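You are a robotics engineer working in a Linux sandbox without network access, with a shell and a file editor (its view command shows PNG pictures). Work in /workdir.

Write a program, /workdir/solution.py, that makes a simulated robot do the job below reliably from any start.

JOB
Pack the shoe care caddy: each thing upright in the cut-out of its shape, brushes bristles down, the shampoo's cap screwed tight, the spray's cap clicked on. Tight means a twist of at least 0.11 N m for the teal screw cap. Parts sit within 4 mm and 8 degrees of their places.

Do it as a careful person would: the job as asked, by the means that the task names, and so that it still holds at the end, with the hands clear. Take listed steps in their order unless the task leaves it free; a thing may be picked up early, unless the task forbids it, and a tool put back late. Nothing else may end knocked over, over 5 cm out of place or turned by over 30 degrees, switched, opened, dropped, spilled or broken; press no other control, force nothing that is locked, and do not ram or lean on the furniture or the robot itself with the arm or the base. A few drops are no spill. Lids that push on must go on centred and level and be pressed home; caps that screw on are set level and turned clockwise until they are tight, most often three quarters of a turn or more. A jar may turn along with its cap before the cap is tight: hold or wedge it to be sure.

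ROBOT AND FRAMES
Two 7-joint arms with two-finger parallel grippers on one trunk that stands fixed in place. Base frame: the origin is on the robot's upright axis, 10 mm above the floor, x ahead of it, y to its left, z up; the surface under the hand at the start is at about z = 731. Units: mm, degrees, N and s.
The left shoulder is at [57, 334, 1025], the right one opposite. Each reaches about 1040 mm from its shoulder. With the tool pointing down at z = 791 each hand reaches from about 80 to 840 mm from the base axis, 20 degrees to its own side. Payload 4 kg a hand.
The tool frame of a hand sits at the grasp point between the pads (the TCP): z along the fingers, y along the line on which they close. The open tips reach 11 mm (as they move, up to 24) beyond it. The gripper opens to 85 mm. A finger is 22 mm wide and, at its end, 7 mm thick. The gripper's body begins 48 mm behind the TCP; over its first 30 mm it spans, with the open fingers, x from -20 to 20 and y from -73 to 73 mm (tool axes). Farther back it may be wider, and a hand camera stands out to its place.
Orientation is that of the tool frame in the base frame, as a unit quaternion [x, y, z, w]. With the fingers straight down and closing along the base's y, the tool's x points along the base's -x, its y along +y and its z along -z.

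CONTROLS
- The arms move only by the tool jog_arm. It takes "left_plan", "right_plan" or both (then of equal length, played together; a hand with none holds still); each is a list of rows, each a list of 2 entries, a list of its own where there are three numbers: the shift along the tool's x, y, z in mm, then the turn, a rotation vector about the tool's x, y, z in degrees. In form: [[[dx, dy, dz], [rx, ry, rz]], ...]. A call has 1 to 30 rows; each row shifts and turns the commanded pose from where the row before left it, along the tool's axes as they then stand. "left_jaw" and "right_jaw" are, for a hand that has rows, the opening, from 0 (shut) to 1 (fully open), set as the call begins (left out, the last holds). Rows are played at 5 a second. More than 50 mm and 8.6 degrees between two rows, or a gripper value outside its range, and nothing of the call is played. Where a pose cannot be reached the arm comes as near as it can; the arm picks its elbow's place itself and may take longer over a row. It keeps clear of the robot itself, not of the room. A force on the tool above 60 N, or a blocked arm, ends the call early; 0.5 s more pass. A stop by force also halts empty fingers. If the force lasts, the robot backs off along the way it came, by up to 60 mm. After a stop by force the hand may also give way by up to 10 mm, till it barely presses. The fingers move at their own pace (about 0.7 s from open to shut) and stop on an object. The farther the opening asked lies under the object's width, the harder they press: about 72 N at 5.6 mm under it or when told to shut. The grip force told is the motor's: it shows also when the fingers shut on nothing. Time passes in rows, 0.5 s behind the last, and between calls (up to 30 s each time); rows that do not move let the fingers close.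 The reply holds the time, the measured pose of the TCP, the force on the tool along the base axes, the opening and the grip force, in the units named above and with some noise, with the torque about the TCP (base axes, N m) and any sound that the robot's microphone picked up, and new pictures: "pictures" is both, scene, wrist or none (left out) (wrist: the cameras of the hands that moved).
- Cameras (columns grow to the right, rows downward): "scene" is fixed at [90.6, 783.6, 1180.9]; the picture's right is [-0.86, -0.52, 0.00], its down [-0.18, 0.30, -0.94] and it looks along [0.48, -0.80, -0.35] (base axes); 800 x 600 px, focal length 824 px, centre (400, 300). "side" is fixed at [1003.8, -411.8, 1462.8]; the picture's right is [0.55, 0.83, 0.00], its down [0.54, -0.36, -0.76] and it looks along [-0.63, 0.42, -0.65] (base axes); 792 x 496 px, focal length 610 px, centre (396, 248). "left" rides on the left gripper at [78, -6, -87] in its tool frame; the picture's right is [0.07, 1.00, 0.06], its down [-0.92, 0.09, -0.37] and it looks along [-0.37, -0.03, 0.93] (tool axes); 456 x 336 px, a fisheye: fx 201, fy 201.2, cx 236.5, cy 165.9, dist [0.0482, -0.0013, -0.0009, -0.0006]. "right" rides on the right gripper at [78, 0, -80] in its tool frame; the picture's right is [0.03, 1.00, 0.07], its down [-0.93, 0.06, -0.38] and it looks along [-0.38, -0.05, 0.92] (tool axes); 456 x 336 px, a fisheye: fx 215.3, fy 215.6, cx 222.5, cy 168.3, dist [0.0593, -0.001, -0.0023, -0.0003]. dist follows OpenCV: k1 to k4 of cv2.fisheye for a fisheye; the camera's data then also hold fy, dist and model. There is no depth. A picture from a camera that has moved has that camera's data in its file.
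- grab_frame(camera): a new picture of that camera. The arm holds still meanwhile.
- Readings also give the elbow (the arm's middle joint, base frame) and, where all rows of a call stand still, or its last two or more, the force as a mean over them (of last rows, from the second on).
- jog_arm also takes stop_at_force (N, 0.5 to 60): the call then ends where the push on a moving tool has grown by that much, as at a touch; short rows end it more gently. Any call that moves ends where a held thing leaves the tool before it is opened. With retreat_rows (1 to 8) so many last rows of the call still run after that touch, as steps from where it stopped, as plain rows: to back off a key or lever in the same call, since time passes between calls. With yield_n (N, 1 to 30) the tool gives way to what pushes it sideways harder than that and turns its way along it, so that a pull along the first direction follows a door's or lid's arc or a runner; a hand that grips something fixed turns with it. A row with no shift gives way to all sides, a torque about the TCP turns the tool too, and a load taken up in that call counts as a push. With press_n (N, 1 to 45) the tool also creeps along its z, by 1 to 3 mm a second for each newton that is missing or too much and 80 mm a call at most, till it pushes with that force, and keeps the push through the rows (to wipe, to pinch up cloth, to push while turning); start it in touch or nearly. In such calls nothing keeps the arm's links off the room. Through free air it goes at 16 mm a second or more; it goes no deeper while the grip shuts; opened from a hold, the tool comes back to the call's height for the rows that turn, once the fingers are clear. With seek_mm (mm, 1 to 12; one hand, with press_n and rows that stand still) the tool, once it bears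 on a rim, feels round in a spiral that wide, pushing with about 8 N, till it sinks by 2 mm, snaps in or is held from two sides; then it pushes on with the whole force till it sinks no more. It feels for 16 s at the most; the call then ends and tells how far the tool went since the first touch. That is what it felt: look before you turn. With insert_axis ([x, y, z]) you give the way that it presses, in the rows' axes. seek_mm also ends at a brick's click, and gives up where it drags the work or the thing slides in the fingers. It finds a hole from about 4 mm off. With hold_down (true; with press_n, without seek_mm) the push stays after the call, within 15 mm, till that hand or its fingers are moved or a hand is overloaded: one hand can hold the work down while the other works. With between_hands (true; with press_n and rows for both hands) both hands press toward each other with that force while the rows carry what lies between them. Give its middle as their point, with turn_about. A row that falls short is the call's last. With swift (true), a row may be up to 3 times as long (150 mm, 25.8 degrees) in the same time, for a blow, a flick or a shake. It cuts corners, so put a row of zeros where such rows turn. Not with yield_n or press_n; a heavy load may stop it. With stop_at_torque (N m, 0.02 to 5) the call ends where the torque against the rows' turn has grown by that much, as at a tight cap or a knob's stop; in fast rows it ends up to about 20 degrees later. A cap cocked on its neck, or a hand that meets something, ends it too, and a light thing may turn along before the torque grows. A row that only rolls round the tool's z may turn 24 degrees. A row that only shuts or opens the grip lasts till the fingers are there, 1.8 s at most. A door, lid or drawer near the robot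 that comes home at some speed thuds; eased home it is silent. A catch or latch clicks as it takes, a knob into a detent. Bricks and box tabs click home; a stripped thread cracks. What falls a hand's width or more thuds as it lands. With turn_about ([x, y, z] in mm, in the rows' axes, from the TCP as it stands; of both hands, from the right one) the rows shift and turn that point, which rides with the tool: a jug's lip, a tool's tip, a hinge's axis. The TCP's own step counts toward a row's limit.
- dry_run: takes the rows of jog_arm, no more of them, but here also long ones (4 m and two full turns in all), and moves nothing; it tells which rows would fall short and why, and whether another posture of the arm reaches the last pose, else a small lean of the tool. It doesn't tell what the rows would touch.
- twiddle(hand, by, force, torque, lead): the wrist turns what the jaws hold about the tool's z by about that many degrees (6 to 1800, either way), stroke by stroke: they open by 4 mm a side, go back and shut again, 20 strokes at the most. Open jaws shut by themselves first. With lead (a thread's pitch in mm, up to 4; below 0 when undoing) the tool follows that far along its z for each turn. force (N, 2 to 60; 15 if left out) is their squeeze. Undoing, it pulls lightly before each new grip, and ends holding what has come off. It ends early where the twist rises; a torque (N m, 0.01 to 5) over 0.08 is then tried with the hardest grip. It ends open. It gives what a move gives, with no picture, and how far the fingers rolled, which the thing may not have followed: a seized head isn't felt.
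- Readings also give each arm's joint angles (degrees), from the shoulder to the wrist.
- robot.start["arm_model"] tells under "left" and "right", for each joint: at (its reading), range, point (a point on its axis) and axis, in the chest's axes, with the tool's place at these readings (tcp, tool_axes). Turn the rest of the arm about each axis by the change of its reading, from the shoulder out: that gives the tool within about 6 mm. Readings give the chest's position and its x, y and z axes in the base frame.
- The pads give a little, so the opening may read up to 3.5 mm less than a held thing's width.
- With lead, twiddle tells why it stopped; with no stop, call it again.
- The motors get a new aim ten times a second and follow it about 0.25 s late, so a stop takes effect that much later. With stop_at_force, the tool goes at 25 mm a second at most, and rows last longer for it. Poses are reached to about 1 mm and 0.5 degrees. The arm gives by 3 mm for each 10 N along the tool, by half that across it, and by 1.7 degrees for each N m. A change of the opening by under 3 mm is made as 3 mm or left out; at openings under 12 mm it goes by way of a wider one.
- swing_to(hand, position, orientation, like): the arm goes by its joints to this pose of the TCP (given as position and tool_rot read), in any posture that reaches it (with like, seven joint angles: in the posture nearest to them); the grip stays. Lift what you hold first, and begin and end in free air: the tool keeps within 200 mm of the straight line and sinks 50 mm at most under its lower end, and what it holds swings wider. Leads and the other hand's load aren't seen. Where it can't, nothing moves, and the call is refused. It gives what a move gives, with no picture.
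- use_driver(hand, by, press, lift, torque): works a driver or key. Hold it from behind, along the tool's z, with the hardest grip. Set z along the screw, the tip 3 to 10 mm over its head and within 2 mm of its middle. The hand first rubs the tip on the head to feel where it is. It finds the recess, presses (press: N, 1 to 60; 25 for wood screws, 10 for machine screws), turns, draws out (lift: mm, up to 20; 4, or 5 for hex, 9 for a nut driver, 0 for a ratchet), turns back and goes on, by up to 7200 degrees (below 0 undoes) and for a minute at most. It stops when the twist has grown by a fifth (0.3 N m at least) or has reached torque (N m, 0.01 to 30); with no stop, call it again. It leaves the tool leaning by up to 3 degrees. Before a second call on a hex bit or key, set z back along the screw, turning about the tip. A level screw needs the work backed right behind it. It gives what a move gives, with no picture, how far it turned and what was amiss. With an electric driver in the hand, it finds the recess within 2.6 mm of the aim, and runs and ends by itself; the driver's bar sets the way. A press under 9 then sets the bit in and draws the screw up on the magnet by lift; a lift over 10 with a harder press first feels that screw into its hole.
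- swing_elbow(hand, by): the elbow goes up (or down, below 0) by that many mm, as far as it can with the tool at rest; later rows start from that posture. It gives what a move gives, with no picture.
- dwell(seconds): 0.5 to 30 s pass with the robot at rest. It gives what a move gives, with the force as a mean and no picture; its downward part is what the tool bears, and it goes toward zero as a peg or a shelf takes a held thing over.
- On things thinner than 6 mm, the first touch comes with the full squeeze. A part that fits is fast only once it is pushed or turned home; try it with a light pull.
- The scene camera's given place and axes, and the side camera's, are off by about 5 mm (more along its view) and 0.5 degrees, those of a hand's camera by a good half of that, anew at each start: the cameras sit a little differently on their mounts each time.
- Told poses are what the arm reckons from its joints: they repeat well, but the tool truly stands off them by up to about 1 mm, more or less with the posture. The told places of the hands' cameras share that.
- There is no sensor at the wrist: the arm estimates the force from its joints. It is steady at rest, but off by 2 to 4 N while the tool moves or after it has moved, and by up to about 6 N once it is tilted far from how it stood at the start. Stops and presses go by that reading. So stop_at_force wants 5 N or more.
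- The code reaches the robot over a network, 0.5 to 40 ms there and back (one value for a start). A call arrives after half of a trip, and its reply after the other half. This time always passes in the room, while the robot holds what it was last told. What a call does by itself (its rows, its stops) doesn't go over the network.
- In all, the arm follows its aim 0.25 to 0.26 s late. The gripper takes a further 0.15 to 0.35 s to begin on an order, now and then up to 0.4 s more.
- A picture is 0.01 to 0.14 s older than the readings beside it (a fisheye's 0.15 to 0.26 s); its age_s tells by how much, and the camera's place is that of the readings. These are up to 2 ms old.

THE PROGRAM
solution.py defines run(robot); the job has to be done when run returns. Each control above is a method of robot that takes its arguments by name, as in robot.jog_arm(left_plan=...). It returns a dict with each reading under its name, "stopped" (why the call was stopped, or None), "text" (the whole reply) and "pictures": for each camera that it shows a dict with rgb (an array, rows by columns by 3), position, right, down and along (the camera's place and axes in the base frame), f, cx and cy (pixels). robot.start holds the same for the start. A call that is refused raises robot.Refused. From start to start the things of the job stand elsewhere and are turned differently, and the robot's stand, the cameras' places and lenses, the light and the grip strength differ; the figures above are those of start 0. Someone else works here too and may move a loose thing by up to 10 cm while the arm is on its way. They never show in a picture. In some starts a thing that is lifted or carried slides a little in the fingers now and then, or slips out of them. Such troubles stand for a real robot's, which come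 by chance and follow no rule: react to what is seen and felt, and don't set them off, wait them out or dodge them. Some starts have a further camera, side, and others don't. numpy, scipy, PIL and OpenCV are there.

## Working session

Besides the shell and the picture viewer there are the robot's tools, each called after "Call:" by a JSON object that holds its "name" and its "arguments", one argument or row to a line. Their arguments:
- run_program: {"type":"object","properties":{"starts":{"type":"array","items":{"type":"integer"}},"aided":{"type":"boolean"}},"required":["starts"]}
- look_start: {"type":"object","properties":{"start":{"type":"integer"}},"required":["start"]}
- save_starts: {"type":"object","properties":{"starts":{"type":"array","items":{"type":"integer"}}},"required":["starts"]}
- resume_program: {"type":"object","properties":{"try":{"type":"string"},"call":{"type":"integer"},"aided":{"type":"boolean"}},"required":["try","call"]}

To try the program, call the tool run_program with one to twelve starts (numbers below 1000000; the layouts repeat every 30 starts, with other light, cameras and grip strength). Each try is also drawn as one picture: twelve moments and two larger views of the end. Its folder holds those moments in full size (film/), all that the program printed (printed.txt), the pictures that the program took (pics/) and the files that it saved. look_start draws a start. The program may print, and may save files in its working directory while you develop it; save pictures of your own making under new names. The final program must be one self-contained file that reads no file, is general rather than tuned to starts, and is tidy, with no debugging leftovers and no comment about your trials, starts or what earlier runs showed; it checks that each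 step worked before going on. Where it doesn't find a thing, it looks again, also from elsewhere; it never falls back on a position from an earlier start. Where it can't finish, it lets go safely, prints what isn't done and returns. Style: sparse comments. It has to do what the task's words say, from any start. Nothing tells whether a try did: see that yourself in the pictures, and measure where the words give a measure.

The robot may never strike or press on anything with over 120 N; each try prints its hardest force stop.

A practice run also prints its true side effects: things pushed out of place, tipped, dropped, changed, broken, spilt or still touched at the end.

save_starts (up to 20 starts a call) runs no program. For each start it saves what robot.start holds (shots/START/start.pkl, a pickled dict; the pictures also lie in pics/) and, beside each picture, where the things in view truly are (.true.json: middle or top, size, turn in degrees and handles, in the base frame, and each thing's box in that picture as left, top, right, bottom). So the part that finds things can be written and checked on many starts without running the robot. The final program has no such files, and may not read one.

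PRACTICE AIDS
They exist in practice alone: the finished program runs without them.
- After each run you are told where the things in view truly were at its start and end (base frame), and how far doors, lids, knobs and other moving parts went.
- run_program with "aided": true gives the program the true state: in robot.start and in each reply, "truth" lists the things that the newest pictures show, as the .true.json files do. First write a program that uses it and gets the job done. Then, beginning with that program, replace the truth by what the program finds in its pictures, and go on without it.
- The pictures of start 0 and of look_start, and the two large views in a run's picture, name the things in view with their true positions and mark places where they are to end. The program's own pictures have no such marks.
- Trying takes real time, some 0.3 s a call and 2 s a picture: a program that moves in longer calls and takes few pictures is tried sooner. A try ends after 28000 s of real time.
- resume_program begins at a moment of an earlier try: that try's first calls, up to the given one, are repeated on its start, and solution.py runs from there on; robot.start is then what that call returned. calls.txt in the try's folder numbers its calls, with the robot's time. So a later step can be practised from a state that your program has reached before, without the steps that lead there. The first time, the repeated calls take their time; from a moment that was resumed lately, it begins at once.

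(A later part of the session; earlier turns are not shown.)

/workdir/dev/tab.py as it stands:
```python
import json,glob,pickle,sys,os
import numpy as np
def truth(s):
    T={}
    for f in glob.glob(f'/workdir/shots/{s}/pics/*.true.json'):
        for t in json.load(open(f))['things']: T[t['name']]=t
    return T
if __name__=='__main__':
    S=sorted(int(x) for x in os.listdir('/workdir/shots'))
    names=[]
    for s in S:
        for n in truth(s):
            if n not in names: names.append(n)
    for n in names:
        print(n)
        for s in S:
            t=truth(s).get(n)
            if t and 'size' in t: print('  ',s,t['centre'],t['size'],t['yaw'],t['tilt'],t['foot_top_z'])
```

View /workdir/viz/a.png

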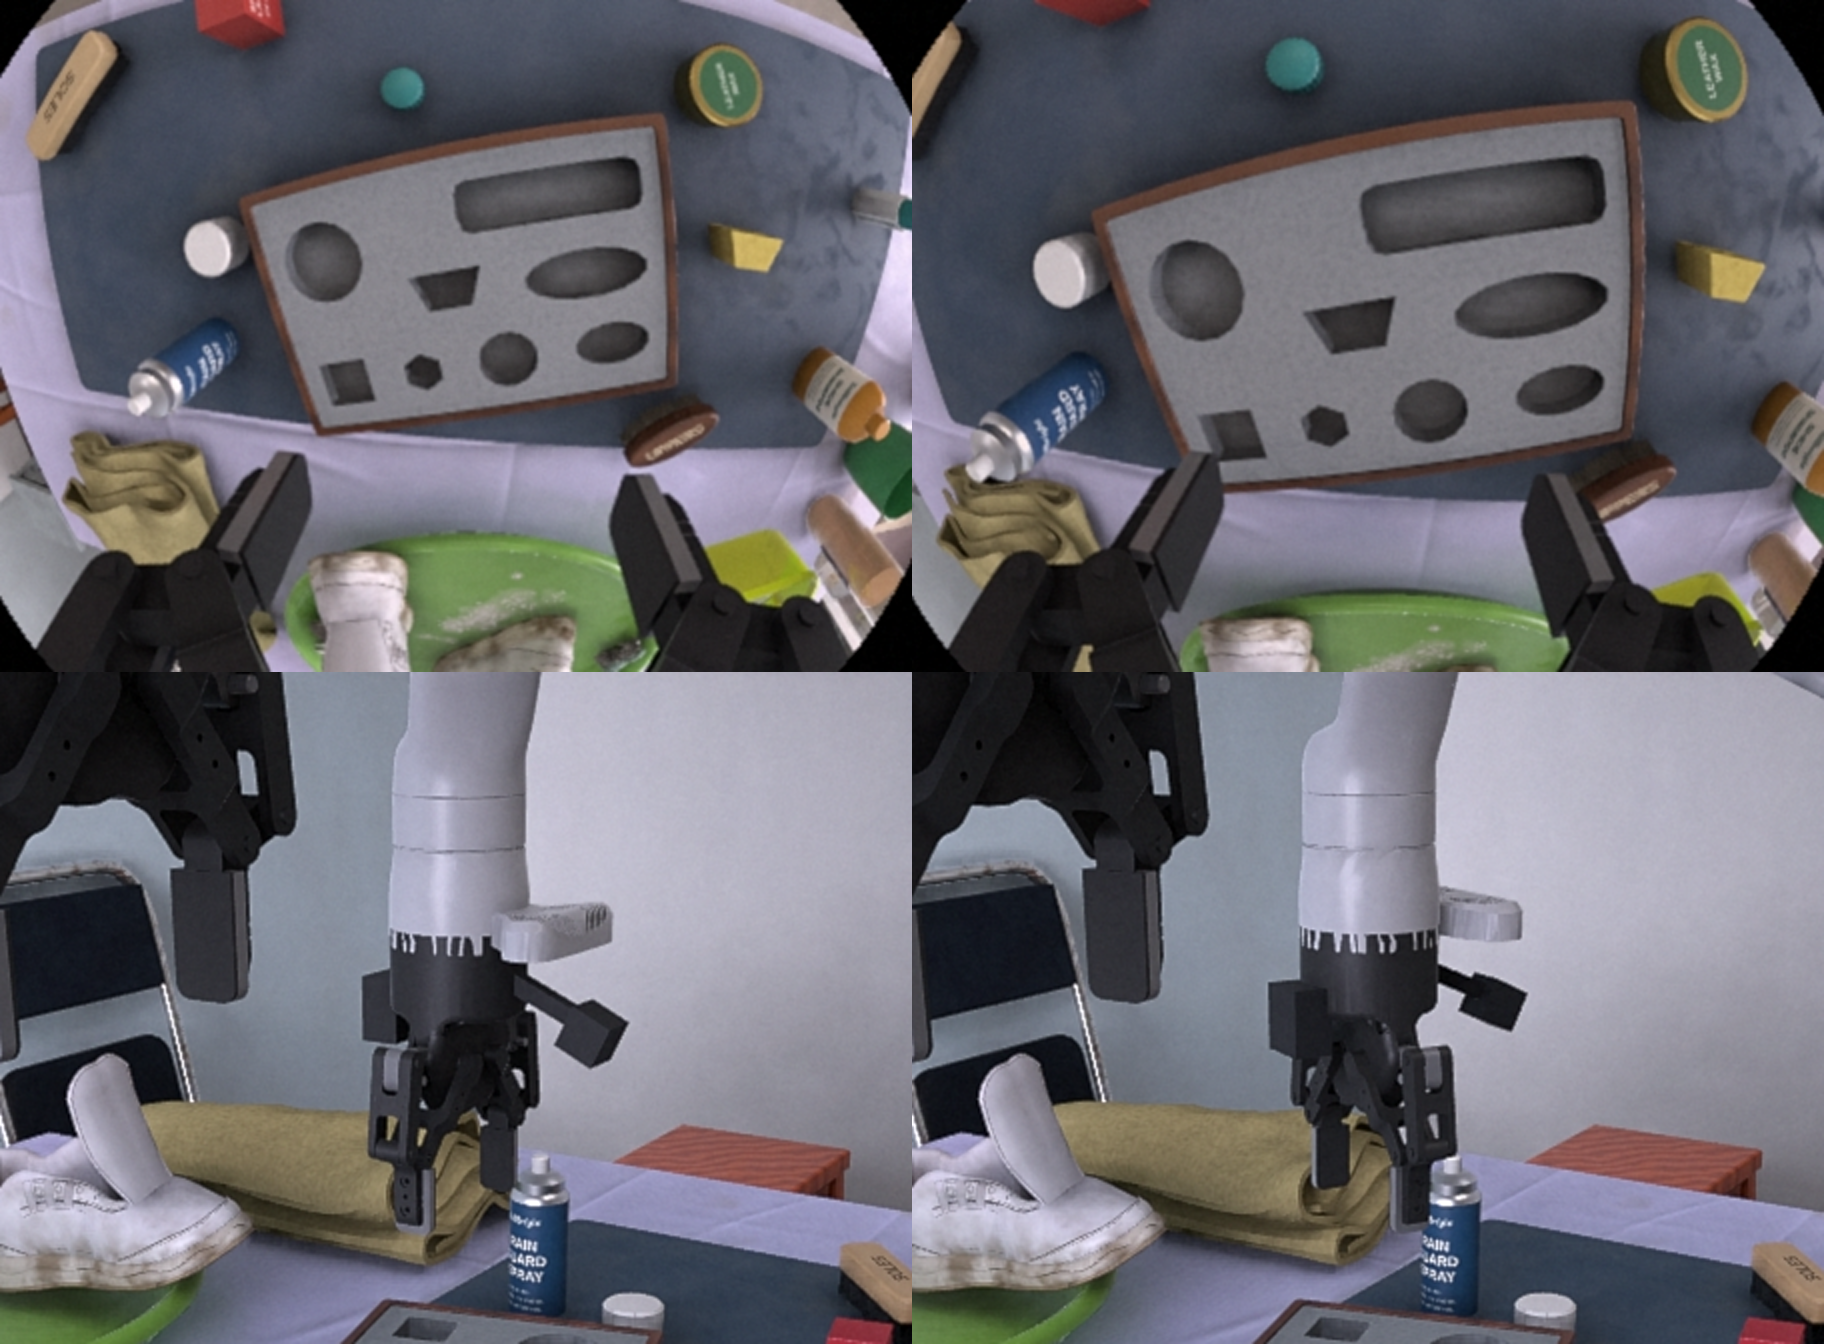

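```bash
cd /workdir; python3 - <<'E'
import sys,os; sys.path.insert(0,'dev')
from tab import truth
import numpy as np, pickle
TT=[truth(s) for s in range(30)]
sc=np.array([T['care kit work board']['size'][0]/780 for T in TT])
print(sc.round(3))
for n in list(TT[0])[:12]:
    A=np.array([T[n]['size'] for T in TT])
    lo=((A-.5)/sc[:,None]).max(0); hi=((A+.5)/sc[:,None]).min(0)
    C=np.array([T[n]['centre'] for T in TT])
    print(n,lo.round(2),hi.round(2),'x',C[:,0].min(),C[:,0].max(),'y',C[:,1].min(),C[:,1].max())
# nearest neighbours
from itertools import combinations
names=list(TT[0])[1:11]
for s,T in enumerate(TT):
    d=sorted((round(np.hypot(*(np.array(T[a]['centre'][:2])-T[b]['centre'][:2]))),a.split()[-2]+a.split()[-1],b.split()[-2]+b.split()[-1]) for a,b in combinations(names,2))
    print(s,d[:3])
from scipy.spatial.transform import Rotation as Rot
for s in range(8):
    st=pickle.load(open(f'shots/{s}/start.pkl','rb'))
    for h in('left','right'):
        p=st['pictures'][h];R=Rot.from_quat(st[h+'_tool_rot']).as_matrix()
        print(s,h,(R.T@(p['position']-st[h+'_position'])).round(1),(R.T@p['along']).round(2),p['f'],p['cx'],p['cy'],p['dist'])
E
```

```text
[1.028 0.921 0.956 1.031 0.945 1.067 1.029 0.931 0.926 1.065 0.971 0.971
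 1.049 0.944 1.029 1.05  0.959 1.04  1.053 0.971 1.079 1.037 0.923 0.973
 0.972 0.963 1.049 1.054 1.033 0.96 ]
shoe care caddy [280.82 190.23  28.13] [279.89 190.05  28.03] x 528.0 704.0 y -210.0 41.0
shoe shampoo bottle [ 51.03  29.41 100.01] [51.   29.52 99.96] x 364.0 796.0 y -177.0 408.0
rain guard spray can [ 39.99  39.99 115.06] [ 40.01  40.01 114.96] x 367.0 751.0 y -573.0 -190.0
whitener stick [24.32 28.13 77.9 ] [24.29 28.03 78.1 ] x 360.0 792.0 y -8.0 352.0
red lace packet [33.89 33.89 56.01] [33.98 33.98 56.05] x 308.0 767.0 y -554.0 -37.0
long sole brush [118.02  31.96  35.99] [118.02  32.05  36.07] x 356.0 740.0 y -565.0 125.0
oval soft brush [80.57 31.39 35.99] [80.48 31.41 36.07] x 315.0 798.0 y -28.0 378.0
yellow suede eraser [45.97 23.94 33.89] [46.02 24.15 33.98] x 334.0 765.0 y -470.0 234.0
leather wax tin [53.88 53.88 30.48] [53.81 53.81 30.51] x 320.0 717.0 y -313.0 332.0
teal screw cap [25.96 25.96 17.99] [26.09 26.09 18.01] x 322.0 779.0 y -132.0 406.0
white spray cap [40.8  40.8  30.04] [40.83 40.83 30.04] x 369.0 811.0 y -530.0 -56.0
care kit work board [779.54 350.1   11.99] [780.46 327.54  11.92] x 459.0 648.0 y -206.0 69.0
0 [(85, 'spraycan', 'spraycap'), (114, 'suedeeraser', 'waxtin'), (124, 'lacepacket', 'screwcap')]
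1 [(63, 'lacepacket', 'suedeeraser'), (101, 'suedeeraser', 'spraycap'), (110, 'whitenerstick', 'screwcap')]
2 [(69, 'shampoobottle', 'whitenerstick'), (80, 'waxtin', 'spraycap'), (84, 'lacepacket', 'solebrush')]
3 [(55, 'whitenerstick', 'waxtin'), (90, 'lacepacket', 'spraycap'), (112, 'shampoobottle', 'screwcap')]
4 [(50, 'whitenerstick', 'waxtin'), (61, 'spraycan', 'lacepacket'), (72, 'softbrush', 'screwcap')]
5 [(50, 'shampoobottle', 'whitenerstick'), (84, 'lacepacket', 'solebrush'), (109, 'waxtin', 'screwcap')]
6 [(71, 'suedeeraser', 'waxtin'), (82, 'spraycan', 'solebrush'), (135, 'waxtin', 'spraycap')]
7 [(65, 'suedeeraser', 'waxtin'), (71, 'shampoobottle', 'screwcap'), (72, 'shampoobottle', 'whitenerstick')]
8 [(82, 'softbrush', 'screwcap'), (88, 'softbrush', 'suedeeraser'), (99, 'suedeeraser', 'waxtin')]
9 [(75, 'whitenerstick', 'suedeeraser'), (96, 'shampoobottle', 'suedeeraser'), (101, 'softbrush', 'suedeeraser')]
10 [(127, 'lacepacket', 'suedeeraser'), (136, 'lacepacket', 'spraycap'), (139, 'spraycan', 'spraycap')]
11 [(66, 'suedeeraser', 'waxtin'), (67, 'waxtin', 'screwcap'), (77, 'lacepacket', 'spraycap')]
12 [(85, 'softbrush', 'waxtin'), (97, 'suedeeraser', 'spraycap'), (130, 'solebrush', 'spraycap')]
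13 [(54, 'spraycan', 'lacepacket'), (70, 'suedeeraser', 'spraycap'), (93, 'shampoobottle', 'screwcap')]
14 [(91, 'lacepacket', 'solebrush'), (99, 'lacepacket', 'suedeeraser'), (101, 'shampoobottle', 'softbrush')]
15 [(62, 'whitenerstick', 'screwcap'), (66, 'spraycan', 'spraycap'), (91, 'lacepacket', 'spraycap')]
16 [(86, 'shampoobottle', 'suedeeraser'), (114, 'spraycan', 'lacepacket'), (131, 'whitenerstick', 'suedeeraser')]
17 [(58, 'shampoobottle', 'whitenerstick'), (78, 'suedeeraser', 'spraycap'), (99, 'shampoobottle', 'softbrush')]
18 [(50, 'suedeeraser', 'spraycap'), (69, 'whitenerstick', 'waxtin'), (71, 'lacepacket', 'solebrush')]
19 [(63, 'lacepacket', 'suedeeraser'), (101, 'waxtin', 'screwcap'), (129, 'solebrush', 'spraycap')]
20 [(70, 'spraycan', 'lacepacket'), (82, 'shampoobottle', 'screwcap'), (86, 'suedeeraser', 'spraycap')]
21 [(84, 'lacepacket', 'suedeeraser'), (118, 'spraycan', 'solebrush'), (119, 'shampoobottle', 'waxtin')]
22 [(57, 'suedeeraser', 'waxtin'), (96, 'shampoobottle', 'whitenerstick'), (98, 'shampoobottle', 'softbrush')]
23 [(67, 'shampoobottle', 'screwcap'), (76, 'softbrush', 'waxtin'), (79, 'solebrush', 'spraycap')]
24 [(64, 'spraycan', 'lacepacket'), (74, 'shampoobottle', 'whitenerstick'), (87, 'lacepacket', 'spraycap')]
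25 [(78, 'whitenerstick', 'waxtin'), (81, 'lacepacket', 'suedeeraser'), (89, 'shampoobottle', 'waxtin')]
26 [(95, 'spraycan', 'lacepacket'), (113, 'lacepacket', 'solebrush'), (124, 'suedeeraser', 'screwcap')]
27 [(75, 'spraycan', 'lacepacket'), (95, 'softbrush', 'waxtin'), (107, 'lacepacket', 'solebrush')]
28 [(63, 'lacepacket', 'screwcap'), (86, 'spraycan', 'spraycap'), (113, 'lacepacket', 'waxtin')]
29 [(69, 'shampoobottle', 'whitenerstick'), (103, 'spraycan', 'lacepacket'), (111, 'softbrush', 'suedeeraser')]
0 left [ 78.6  -6.1 -86.9] [-0.37 -0.03  0.93] 201.0 236.5 165.9 [ 0.0482 -0.0013 -0.0009 -0.0006]
0 right [ 79.1  -0.7 -80. ] [-0.38 -0.05  0.92] 215.3 222.5 168.3 [ 0.0593 -0.001  -0.0023 -0.0003]
1 left [ 78.8  -3.7 -83.6] [-0.39  0.02  0.92] 207.5 241.7 167.8 [ 0.0416 -0.0092  0.0028 -0.    ]
1 right [ 81.9   0.9 -81.6] [-0.45  0.05  0.89] 195.7 236.6 172.2 [ 0.0465 -0.0006  0.0035 -0.0004]
2 left [ 82.5  -6.2 -79.7] [-0.41  0.04  0.91] 204.6 219.2 169.0 [ 0.037   0.0045  0.003  -0.0008]
2 right [ 78.5   5.2 -81.7] [-0.43  0.07  0.9 ] 198.7 238.6 171.9 [0.0331 0.0027 0.0023 0.    ]
3 left [ 79.1  -1.3 -86.7] [-0.43 -0.05  0.9 ] 224.1 241.7 162.6 [ 0.0388 -0.0149  0.0009 -0.0001]
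3 right [ 80.5  -2.  -83.8] [-0.48 -0.05  0.88] 222.5 222.0 161.9 [ 0.0596 -0.0161  0.003  -0.0008]
4 left [ 83.3   5.6 -81.9] [-0.45 -0.    0.9 ] 203.0 232.3 167.3 [ 0.059  -0.0055  0.0016 -0.0006]
4 right [ 81.2   1.7 -85.5] [-0.48  0.01  0.88] 208.4 225.0 164.3 [ 0.0557 -0.008  -0.0039  0.0004]
5 left [ 77.1   3.  -82.7] [-0.49  0.05  0.87] 191.4 217.5 173.4 [ 0.0585  0.0151  0.0019 -0.0006]
5 right [ 76.4   1.5 -81.3] [-0.5   0.06  0.86] 215.8 232.6 171.4 [ 0.0492 -0.007   0.0033 -0.0006]
6 left [ 77.7   5.9 -82.9] [-0.44  0.    0.9 ] 206.0 221.7 169.9 [0.0373 0.0105 0.0019 0.    ]
6 right [ 80.2  -0.6 -79.8] [-0.44  0.07  0.89] 223.2 224.8 164.8 [ 0.0482 -0.0155 -0.003  -0.0001]
7 left [ 82.    1.9 -81.5] [-0.46  0.    0.89] 207.4 229.2 160.8 [ 0.0642 -0.0222  0.0043 -0.0009]
7 right [ 74.    2.6 -79.8] [-0.48 -0.03  0.88] 226.8 238.4 166.4 [ 0.0167 -0.0143  0.0001  0.    ]
```

```bash
cd /workdir
cat > dev/motion.py <<'E'
import numpy as np
from scipy.spatial.transform import Rotation as Rot

DOWN = np.diag([-1.0, 1.0, -1.0])
UP = np.array([0.0, 0.0, 1.0])
STILL = [[0.0, 0.0, 0.0], [0.0, 0.0, 0.0]]
OPEN = 85.0


def turn(vec):
    return Rot.from_rotvec(np.array(vec, float), degrees=True).as_matrix()


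def turn_of(R):
    return Rot.from_matrix(R).as_rotvec(degrees=True)


def rz(angle):
    c, s = np.cos(np.radians(angle)), np.sin(np.radians(angle))
    return np.array([[c, -s, 0], [s, c, 0], [0, 0, 1.0]])


def unit(v):
    v = np.asarray(v, float)
    return v / np.maximum(np.linalg.norm(v, axis=-1, keepdims=True), 1e-9)


def wrap(angle, period=360.0):
    return (angle + period / 2) % period - period / 2


def swing(a, b):
    """Rotation vector of the shortest turn that takes direction a to b."""
    axis = np.cross(a, b)
    return unit(axis) * np.degrees(np.arctan2(np.linalg.norm(axis), np.dot(a, b)))


def lean_and_yaw(R):
    lean = swing(-UP, R[:, 2])
    level = turn(-lean) @ R @ DOWN
    return lean, np.degrees(np.arctan2(level[1, 0], level[0, 0]))


class Arm:
    def __init__(self, rig, side):
        self.rig, self.side = rig, side
        start = rig.robot.start
        model = {k: np.array(v, float) for k, v in start['arm_model'][side].items()}
        chest, axes = np.array(start['chest position']), np.array(start['chest axes'])
        self.zero, self.limits = model['at'], model['range']
        self.pivots, self.axes = chest + model['point'] @ axes, unit(model['axis'] @ axes)
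        self.tcp0, self.tool0 = chest + model['tcp'] @ axes, (model['tool_axes'] @ axes).T

    def read(self, name):
        return np.array(self.rig.state[f'{self.side}_{name}'], float)

    @property
    def p(self):
        return self.read('position')

    @property
    def R(self):
        return Rot.from_quat(self.read('tool_rot')).as_matrix()

    def forward(self, q):
        R, t = np.eye(3), np.zeros(3)
        pivots, axes = [], []
        for pivot, axis, step in zip(self.pivots, self.axes, turn(self.axes * (q - self.zero)[:, None])):
            pivots.append(R @ pivot + t)
            axes.append(R @ axis)
            t = t + R @ (pivot - step @ pivot)
            R = R @ step
        return R @ self.tcp0 + t, R @ self.tool0, np.array(pivots), np.array(axes)

    def solve(self, q, p, R, rounds=3):
        q = q.copy()
        for _ in range(rounds):
            at, rot, pivots, axes = self.forward(q)
            J = np.vstack([np.cross(axes, at - pivots).T / 300, axes.T])
            miss = np.r_[(p - at) / 300, np.radians(turn_of(R @ rot.T))]
            q += np.degrees(J.T @ np.linalg.solve(J @ J.T + 1e-3 * np.eye(6), miss))
        return q

    def line(self, p0, R0, p1, R1, spin, step=45):
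        (lean0, yaw0), (lean1, _) = lean_and_yaw(R0), lean_and_yaw(R1)
        angle = np.linalg.norm(lean1 - lean0) + abs(spin)
        n = max(1, int(np.ceil(max(np.linalg.norm(p1 - p0) / step, angle / 8.3))))
        return [(p0 + (p1 - p0) * k, turn(lean0 + (lean1 - lean0) * k) @ rz(yaw0 + spin * k) @ DOWN) for k in np.arange(1, n + 1) / n]

    def go(self, p, R, step=45, hold=0, jaw=None, **options):
        p = np.array(p, float)
        p0, R0 = self.p, self.R
        spin = wrap(lean_and_yaw(R)[1] - lean_and_yaw(R0)[1])
        q = self.read('joint angles')
        for pose in self.line(p0, R0, p, R, spin):
            q = self.solve(q, *pose)
            q[6] += 0
        if abs(q[6]) > 180:
            spin -= 360 * np.sign(q[6])
        rows = []
        for a, B in self.line(p0, R0, p, R, spin, step):
            rows.append([(R0.T @ (a - p0)).tolist(), turn_of(R0.T @ B).tolist()])
            p0, R0 = a, B
        rep = self.jog(rows + [STILL] * hold, jaw, **options)
        print(self.side, 'go', p.round(1), 'err', (self.p - p).round(2), turn_of(self.R @ R.T).round(2), 'q', rep[self.side + '_joint angles'], 'pred', q.round(), rep['stopped'], 't', rep['time_s'], len(rows))
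        return rep

    def jog(self, rows, jaw=None, **options):
        if jaw is not None:
            options[self.side + '_jaw'] = float(np.clip(jaw / OPEN, 0, 1))
        for i in range(0, len(rows), 30):
            reply = self.rig.call('jog_arm', **{self.side + '_plan': rows[i:i + 30]}, **options)
            if reply['stopped']:
                break
        return reply

    def show(self, tag):
        s = self.rig.state; h = self.side
        extra = [l for l in s['text'].split('\n') if not l.startswith(('left_', 'right_', 'chest', 'time_s'))]
        print(tag, s[h + '_position'], 'yaw %.1f' % lean_and_yaw(self.R)[1], 'F', s[h + '_contact_force'], s.get(h + '_mean force'), 'T', s[h + '_torque'], 'w', s[h + '_gripper_width'], s[h + '_grasp_force'], 't', s['time_s'], s['stopped'], extra)


class Rig:
    def __init__(self, robot):
        self.robot, self.state = robot, robot.start
        self.arms = {side: Arm(self, side) for side in ('left', 'right')}
        self.T = {t['name']: t for t in robot.start.get('truth', [])}
        self.shots = []
        self.mount = {}
        for h, a in self.arms.items():
            if h in robot.start['pictures']:
                c = robot.start['pictures'][h]
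                self.mount[h] = (a.R.T @ (c['position'] - a.p), a.R.T @ c['along'])

    def call(self, name, **args):
        reply = getattr(self.robot, name)(**args)
        if 'left_position' in reply:
            self.state = reply
        self.T.update({t['name']: t for t in reply.get('truth') or []})
        return reply

    def shot(self, cam, tag):
        pic = self.call('grab_frame', camera=cam)['pictures'][cam]
        self.shots.append(dict(cam=cam, tag=tag, pic=pic, state={k: v for k, v in self.state.items() if k not in ('pictures', 'truth', 'text')}, truth=dict(self.T)))

    def dump(self):
        import pickle
        pickle.dump(self.shots, open('shots.pkl', 'wb'))
E
cat dev/motion.py > solution.py; cat >> solution.py <<'E'
def run(robot):
    g = Rig(robot); L, Rr = g.arms['left'], g.arms['right']
    T = g.T
    c = np.array(T['shoe care caddy']['centre']); top = T['shoe care caddy']['foot_top_z'][1]
    Rr.go([400, -450, 1100], rz(-90) @ DOWN)
    for i in range(3):
        Rr.jog([STILL]); Rr.show('still')
    for i in range(6):
        Rr.jog([[[0.3, 0, 0], [0, 0, 0]]]); Rr.show('x+.3')
    for i in range(6):
        Rr.jog([[[-0.3, 0, 0], [0, 0, 0]]]); Rr.show('x-.3')
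    for i in range(3):
        Rr.go([400, -450, 1100], rz(-90) @ DOWN)
    names = ['shoe shampoo bottle','rain guard spray can','whitener stick','red lace packet','long sole brush','oval soft brush','yellow suede eraser','leather wax tin','teal screw cap','white spray cap']
    for h, a, other, park in (('left', L, Rr, [400, -500, 1100]), ('right', Rr, L, [400, 450, 1150])):
        other.go(park, rz(-90) @ DOWN)
        cp, ca = g.mount[h]
        for yaw, d in ((-60, 250), (-150, 200), (-240, 250), (-320, 200)):
            R = rz(yaw) @ DOWN
            a.go(np.r_[c[:2], top] - R @ (cp + d * ca), R, hold=2); g.shot(h, 'caddy')
            if h == 'right': g.shot('scene', 'hand')
        for n in names:
            x = np.array(T[n]['centre'])
            if (x[1] > -10) != (h == 'left'): continue
            for yaw, tilt in ((-60, 0), (-150, 25), (-240, 0), (-300, 25)):
                R = rz(yaw) @ DOWN @ turn([0, -tilt, 0])
                d = 130
                while (x - R @ (cp + d * ca))[2] < T[n]['foot_top_z'][0] + (150 if n in names[:3] else 110): d += 5
                p = x - R @ (cp + d * ca)
                a.go(np.r_[a.p[:2], top + 150], a.R)
                a.go(np.r_[p[:2], top + 150], R)
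                a.go(p, R, hold=2); g.shot(h, n)
        a.go(np.r_[a.p[:2], top + 200], a.R)
    g.dump()
E
```

```text
(no output)
```

Call:
{"name": "run_program", "arguments": {
  "starts": [20],
  "aided": true
}}

```text
start 20: the program ran to its end; ended at 309 s after 251 calls; force stops 0; side effects: none; picture: runs/005_start20/film.png
truly, at the start (base frame, mm): shoe care caddy middle [607.0, -27.0, 810.0], turned -100.0 degrees; shoe shampoo bottle middle [617.0, 185.0, 849.0], turned 22.0 degrees; rain guard spray can middle [487.0, -351.0, 857.0], turned 67.0 degrees; whitener stick middle [605.0, 328.0, 837.0], turned 20.0 degrees; red lace packet middle [531.0, -296.0, 826.0], turned 136.0 degrees; long sole brush middle [740.0, -374.0, 815.0], turned -158.0 degrees; oval soft brush middle [724.0, 354.0, 815.0], turned 161.0 degrees; yellow suede eraser middle [420.0, -445.0, 814.0], turned -118.0 degrees; leather wax tin middle [448.0, 51.0, 812.0], turned 101.0 degrees; teal screw cap middle [538.0, 207.0, 805.0], turned -93.0 degrees; white spray cap middle [506.0, -452.0, 811.0], turned -60.0 degrees; care kit work board middle [566.0, -49.0, 789.0], turned -87.0 degrees
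truly, at the end (base frame, mm): shoe care caddy middle [607.0, -27.0, 810.0], turned -100.0 degrees; shoe shampoo bottle middle [617.0, 185.0, 849.0], turned 22.0 degrees; rain guard spray can middle [487.0, -351.0, 857.0], turned 67.0 degrees; whitener stick middle [605.0, 328.0, 837.0], turned 20.0 degrees; red lace packet middle [531.0, -296.0, 826.0], turned 136.0 degrees; long sole brush middle [740.0, -374.0, 815.0], turned -158.0 degrees; oval soft brush middle [724.0, 354.0, 815.0], turned 161.0 degrees; yellow suede eraser middle [420.0, -445.0, 814.0], turned -118.0 degrees; leather wax tin middle [448.0, 51.0, 812.0], turned 101.0 degrees; teal screw cap middle [538.0, 207.0, 805.0], turned -93.0 degrees; white spray cap middle [506.0, -452.0, 811.0], turned -60.0 degrees; green brush pot middle [665.0, 463.0, 832.0], turned 104.0 degrees; dish soap flip lid middle [803.0, 471.0, 1073.0], turned to 88.0 degrees (shut 0.0, open 150.0); care kit work board middle [566.0, -49.0, 789.0], turned -87.0 degrees; red brush pot middle [651.0, 580.0, 832.0], turned 75.0 degrees; dish soap bottle middle [827.0, 478.0, 916.0], turned -163.0 degrees
truly, parts that move: white left trainer tongue turns from 0 (shut) to 150 (open) degrees: 45.8 at the start, 45.8 to 45.8 on the way, 45.8 at the end; dish soap flip lid turns from 0 (shut) to 150 (open) degrees: 88 at the start, 88 to 88 on the way, 88 at the end
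68. -57.] None t 280.9 11
right go [ 394.8 -475.8  905.2] err [-0.31 -0.33  0.03] [ 0.12 -0.02  0.02] q [-31.1, 22.4, 17.2, 115.2, -36.7, 57.6, -48.6] pred [-30.  22.  19. 115. -37.  58. -48.] None t 282.2 2
right go [ 394.5 -476.1  976. ] err [0.2 0.1 0.4] [-0.26  0.01 -0.09] q [-29.0, 15.4, 19.0, 108.8, -31.2, 68.0, -57.6] pred [-29.  16.  19. 109. -31.  68. -57.] None t 283.1 2
right go [ 513.8 -453.2  976. ] err [0.48 0.38 0.6 ] [ 0.24 -0.27  0.25] q [-31.4, 27.5, -24.5, 86.4, 11.6, 68.5, 125.3] pred [  12.   29.   43.   88.  -20.   71. -206.] None t 290.5 32
right go [ 513.8 -453.2  905.6] err [-0.42  0.28 -0.52] [0.02 0.26 0.16] q [-30.3, 32.2, -23.0, 93.3, 14.3, 57.7, 122.8] pred [-30.  32. -23.  93.  14.  57. 123.] None t 291.8 2
right go [ 513.4 -452.9  976. ] err [ 0.1 -0.5  0.8] [-0.16 -0.04  0.  ] q [-31.2, 27.6, -24.6, 86.3, 12.0, 68.9, 124.9] pred [-31.  28. -24.  86.  12.  69. 125.] None t 292.9 2
right go [ 546.5 -436.3  976. ] err [ 0.16  0.49 -0.7 ] [-0.09 -0.15 -0.04] q [-2.7, 44.3, 2.9, 58.5, 12.2, 97.7, 34.5] pred [-3. 44.  3. 58. 12. 98. 35.] None t 296.2 14
right go [ 546.5 -436.3  905.5] err [-0.74  0.69 -0.1 ] [-0.1   0.31 -0.09] q [-2.7, 47.9, 2.7, 64.9, 12.0, 88.5, 32.2] pred [-3. 48.  3. 65. 12. 88. 32.] None t 297.5 2
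right go [ 545.8 -435.6  976. ] err [ 0.4 -1.1  0.3] [ 0.17 -0.19 -0.01] q [-2.8, 44.4, 2.8, 58.1, 12.2, 98.2, 34.6] pred [-3. 45.  3. 58. 12. 98. 35.] None t 298.4 2
right go [ 498.2 -450.8  976. ] err [-0.48  0.42 -0.5 ] [ 0.26 -0.02 -0.1 ] q [-1.8, 23.7, 20.2, 90.9, -8.9, 67.1, -36.2] pred [ -2.  24.  20.  91.  -9.  67. -36.] None t 301.7 14
right go [ 498.2 -450.8  905.6] err [ 0.32 -0.38 -0.02] [-0.24  0.27 -0.  ] q [-2.4, 28.6, 19.1, 97.5, -10.6, 55.8, -34.6] pred [ -2.  29.  19.  98. -11.  56. -34.] None t 303.0 2
right go [ 498.5 -451.2  976. ] err [-0.8  0.   0.8] [0. 0. 0.] q [-1.6, 23.7, 20.2, 90.7, -8.3, 67.2, -36.5] pred [ -1.  24.  20.  91.  -8.  67. -37.] None t 304.1 2
right go [ 478.7 -485.9  976. ] err [ 0.26 -0.13 -0.5 ] [-0.11 -0.18  0.23] q [-18.4, 24.8, 27.3, 96.4, -37.5, 72.2, -60.4] pred [-18.  25.  28.  96. -37.  73. -61.] None t 306.8 11
right go [ 478.7 -485.9  905.5] err [-0.04 -0.23  0.4 ] [ 0.11 -0.13 -0.26] q [-20.2, 30.4, 25.3, 102.4, -42.3, 63.4, -53.1] pred [-20.  31.  25. 102. -42.  64. -53.] None t 308.1 2
right go [ 478.7 -486.1 1026. ] err [0.5 0.9 0.1] [-0.36 -0.05 -0.11] q [-17.7, 21.6, 28.0, 91.0, -34.9, 78.8, -66.0] pred [-18.  22.  28.  91. -35.  79. -66.] None t 309.2 3
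```

```bash
cd /workdir; head -20 runs/005_start20/printed.txt | cut -c1-150; python3 - <<'E'
import cv2,numpy as np,pickle
S=pickle.load(open('runs/005_start20/shots.pkl','rb'))
tiles=[]
for s in S:
    if s['tag'] in('caddy','hand'): continue
    p=s['pic'];cx,cy=int(p['cx']),int(p['cy'])
    tiles.append(cv2.resize(p['rgb'][cy-80:cy+80,cx-80:cx+80,::-1],(240,240),interpolation=cv2.INTER_CUBIC))
cv2.imwrite('viz/a.png',np.vstack([np.hstack(tiles[i*8:i*8+8]) for i in range(5)]))
E
```

```text
right go [ 400. -450. 1100.] err [ 0.2 -0.5  0.7] [-0.16 -0.   -0.16] q [-58.9, 10.7, -47.8, 88.3, 8.2, 84.5, 100.7] pred [-60.  11. -50.  88.   8.  8
still [400.4, -450.0, 1100.5] yaw -90.0 F [-0.5, -0.5, -0.7] [-0.37, -0.48, -0.73] T [0.32, -0.23, -0.02] w 85.2 0.1 t 3.5 None ["right joints allow a
still [400.4, -450.0, 1100.4] yaw -90.0 F [-0.4, -0.5, -0.7] [-0.4, -0.48, -0.75] T [0.33, -0.21, -0.02] w 85.2 0.1 t 4.2 None ["right joints allow a 
still [400.4, -450.0, 1100.4] yaw -90.0 F [-0.3, -0.5, -0.7] [-0.39, -0.49, -0.75] T [0.33, -0.2, -0.02] w 85.2 0.1 t 4.8 None ["right joints allow a 
x+.3 [400.4, -450.0, 1100.4] yaw -90.0 F [-0.4, -0.5, -0.7] None T [0.32, -0.22, -0.01] w 85.2 0.0 t 5.6 None ["right joints allow a turn about the to
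x+.3 [399.8, -449.3, 1100.4] yaw -90.0 F [-0.6, -1.2, -0.6] None T [0.29, -0.28, 0.09] w 85.2 0.0 t 6.3 None ["right joints allow a turn about the too
x+.3 [399.8, -449.2, 1100.4] yaw -90.0 F [-0.6, -1.1, -0.6] None T [0.28, -0.29, 0.09] w 85.2 0.0 t 7.0 None ["right joints allow a turn about the too
x+.3 [400.3, -448.6, 1100.4] yaw -90.0 F [-0.4, -1.0, -0.2] None T [0.26, -0.33, 0.04] w 85.2 0.1 t 7.7 None ["right joints allow a turn about the too
x+.3 [400.3, -448.6, 1100.3] yaw -90.0 F [-0.4, -1.0, -0.2] None T [0.26, -0.32, 0.04] w 85.2 0.1 t 8.4 None ["right joints allow a turn about the too
x+.3 [399.9, -447.5, 1100.3] yaw -90.0 F [-0.3, -1.1, -0.1] None T [0.28, -0.2, 0.08] w 85.2 0.1 t 9.1 None ["right joints allow a turn about the tool
x-.3 [400.2, -447.9, 1100.1] yaw -90.0 F [-0.3, -1.0, -0.1] None T [0.28, -0.24, 0.08] w 85.2 0.0 t 9.8 None ["right joints allow a turn about the too
x-.3 [400.2, -447.9, 1100.1] yaw -90.0 F [-0.3, -1.0, -0.1] None T [0.28, -0.24, 0.08] w 85.2 0.2 t 10.5 None ["right joints allow a turn about the to
x-.3 [400.2, -449.3, 1100.2] yaw -90.0 F [0.3, -0.4, -0.1] None T [0.23, -0.13, 0.12] w 85.2 0.0 t 11.2 None ["right joints allow a turn about the too
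x-.3 [399.9, -448.5, 1100.3] yaw -90.0 F [0.5, -0.2, 0.0] None T [0.16, -0.09, 0.14] w 85.2 0.0 t 11.9 None ["right joints allow a turn about the tool
x-.3 [400.0, -450.0, 1100.5] yaw -90.0 F [0.6, 0.2, 0.2] None T [0.16, -0.06, 0.21] w 85.2 0.1 t 12.6 None ["right joints allow a turn about the tool'
x-.3 [400.0, -449.9, 1100.4] yaw -90.0 F [0.7, 0.2, 0.2] None T [0.16, -0.05, 0.21] w 85.2 0.0 t 13.3 None ["right joints allow a turn about the tool'
right go [ 400. -450. 1100.] err [0.  0.1 0.5] [-0.16 -0.   -0.  ] q [-58.9, 10.7, -47.8, 88.3, 8.1, 84.5, 100.9] pred [-59.  11. -48.  88.   8.  84. 
right go [ 400. -450. 1100.] err [-0.1  0.2 -0.7] [ 0.24  0.41 -0.  ] q [-58.8, 11.1, -47.7, 88.1, 8.1, 84.8, 100.9] pred [-59.  11. -48.  88.   8.  8
right go [ 400. -450. 1100.] err [-0.1  0.   0.6] [ 0.24 -0.41 -0.  ] q [-59.5, 10.4, -47.7, 88.5, 7.5, 84.1, 101.5] pred [-59.  11. -48.  88.   8.  8
right go [ 400. -500. 1100.] err [-0.6 -1.  -0.7] [-0.16 -0.    0.16] q [-62.1, 13.5, -45.3, 85.5, 9.7, 85.0, 106.8] pred [-62.  14. -46.  85.  10.  8
```

View /workdir/viz/a.png

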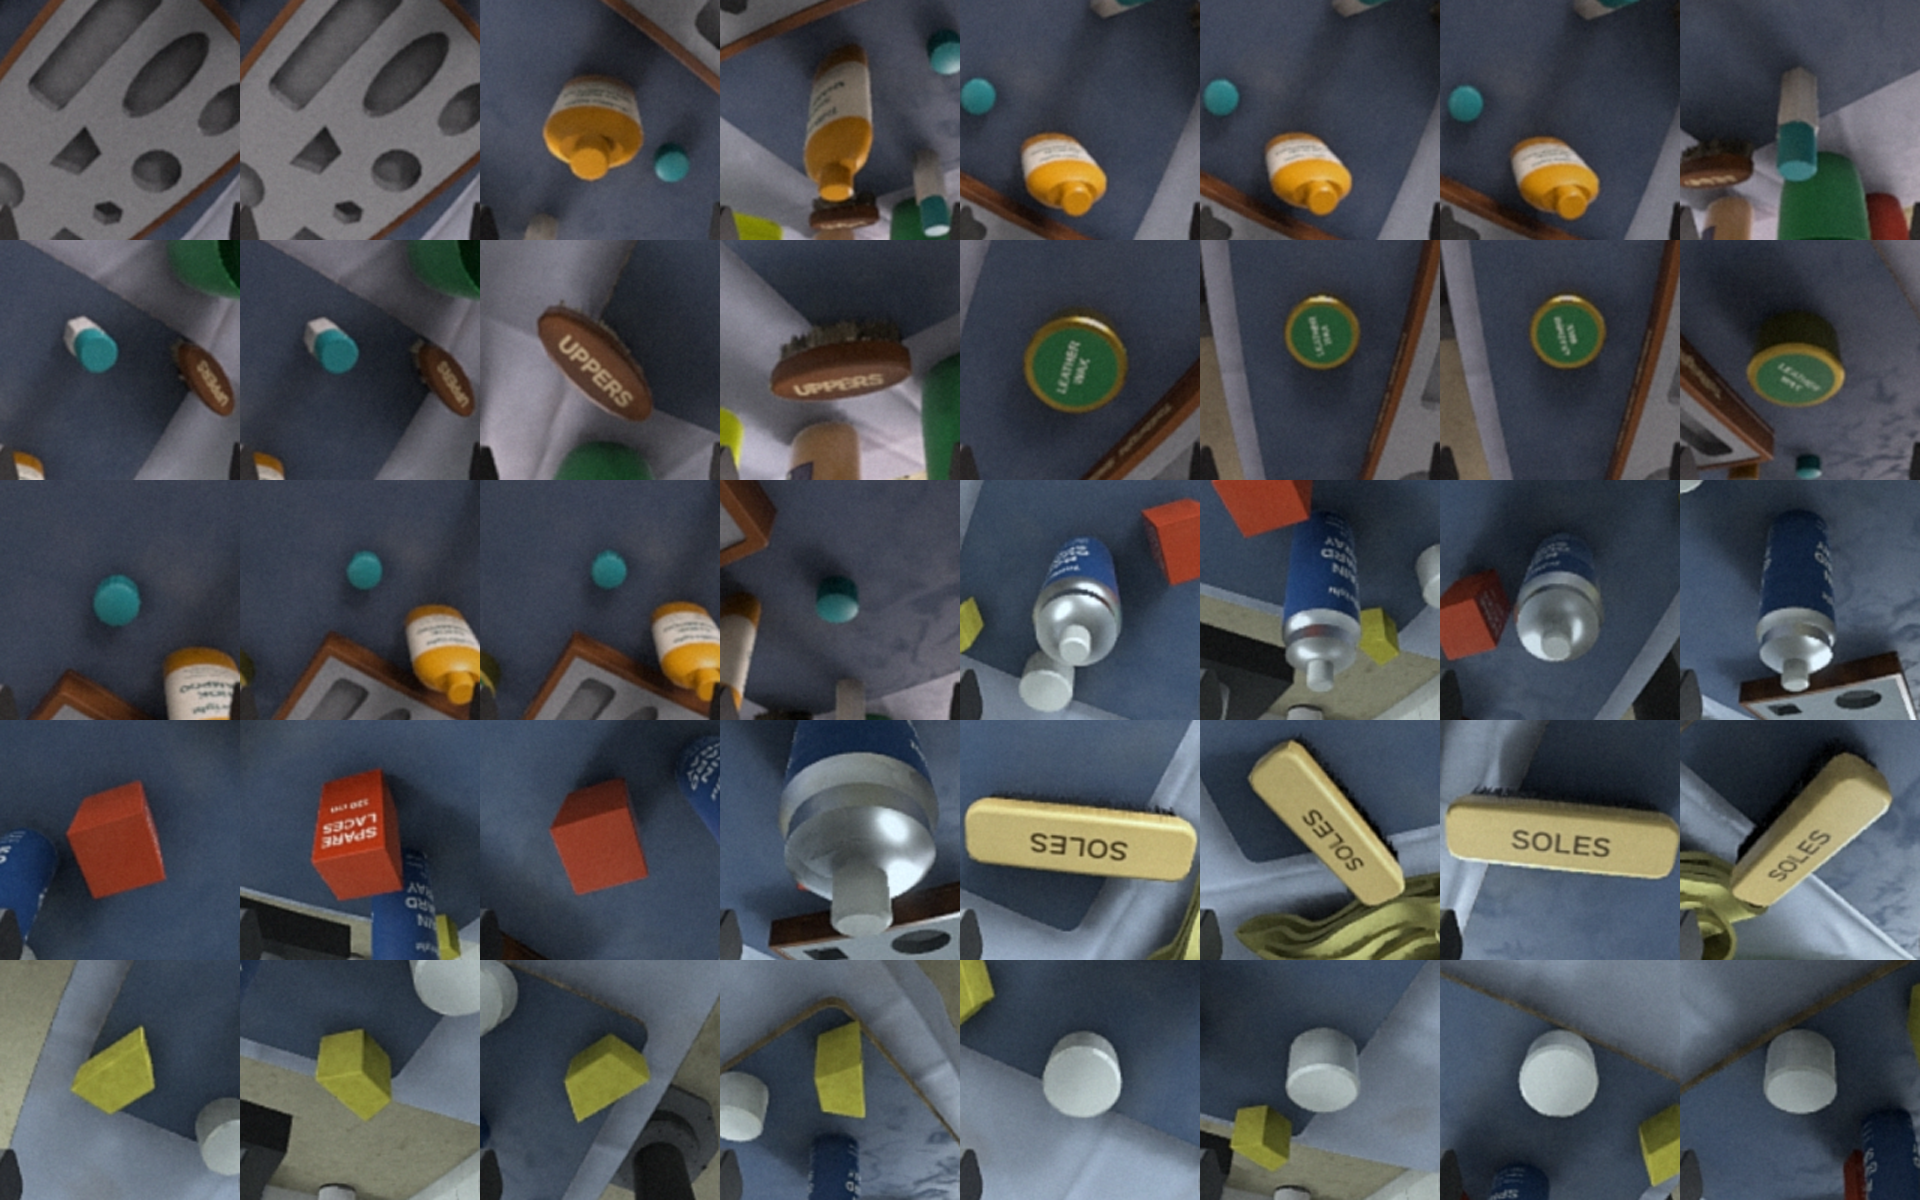

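```bash
cd /workdir
cat > dev/cam0.py <<'E'
import numpy as np, cv2, pickle
from scipy.spatial.transform import Rotation as Rot
from scipy.ndimage import map_coordinates
def rz(a): return Rot.from_euler('z',a,degrees=True).as_matrix()
def project(pic,X,fix=np.zeros(6)):
    A=np.array([pic['right'],pic['down'],pic['along']])
    c=(X-pic['position'])@A.T
    c=(c-fix[:3])@Rot.from_rotvec(fix[3:],degrees=True).as_matrix()
    if pic.get('model')=='fisheye':
        r=np.hypot(c[...,0],c[...,1])+1e-9; t=np.arctan2(r,c[...,2]); k=pic['dist']; t2=t*t
        g=t*(1+t2*(k[0]+t2*(k[1]+t2*(k[2]+t2*k[3]))))/r
    else: g=1/c[...,2]
    return np.stack([pic['cx']+pic['f']*g*c[...,0],pic['cy']+pic.get('fy',pic['f'])*g*c[...,1]],-1)
E
python3 - <<'E'
import sys; sys.path.insert(0,'dev')
from cam0 import *
S=pickle.load(open('runs/005_start20/shots.pkl','rb'))
s=1.079;out=[]
for sh in [x for x in S if x['tag']=='caddy'][5:8:2]:
    t=sh['truth']['shoe care caddy']
    xs=np.arange(-150,150,1/3);ys=np.arange(105,-105,-1/3)
    G=np.stack([*np.meshgrid(xs,ys),np.full((len(ys),len(xs)),26.)],-1)*s@rz(t['yaw']).T+[*t['centre'][:2],t['foot_top_z'][0]]
    uv=project(sh['pic'],G).astype(np.float32)
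    im=cv2.remap(sh['pic']['rgb'][...,::-1].copy(),uv[...,0],uv[...,1],cv2.INTER_CUBIC)
    out.append(cv2.convertScaleAbs(im,alpha=1.5))
hands=[x for x in S if x['tag']=='hand']
tl=[]
for h in hands:
    u=project(h['pic'],np.array(h['state']['right_position'])+[0,0,60]).astype(int)
    im=cv2.copyMakeBorder(h['pic']['rgb'][...,::-1].copy(),200,200,200,200,0)
    tl.append(cv2.resize(cv2.convertScaleAbs(im[u[1]+88:u[1]+313,u[0]+88:u[0]+313],alpha=1.7),(450,450),interpolation=cv2.INTER_CUBIC))
cv2.imwrite('viz/a.png',np.vstack([np.hstack(out),np.hstack(tl)]))
E
```

```text
(no output)
```

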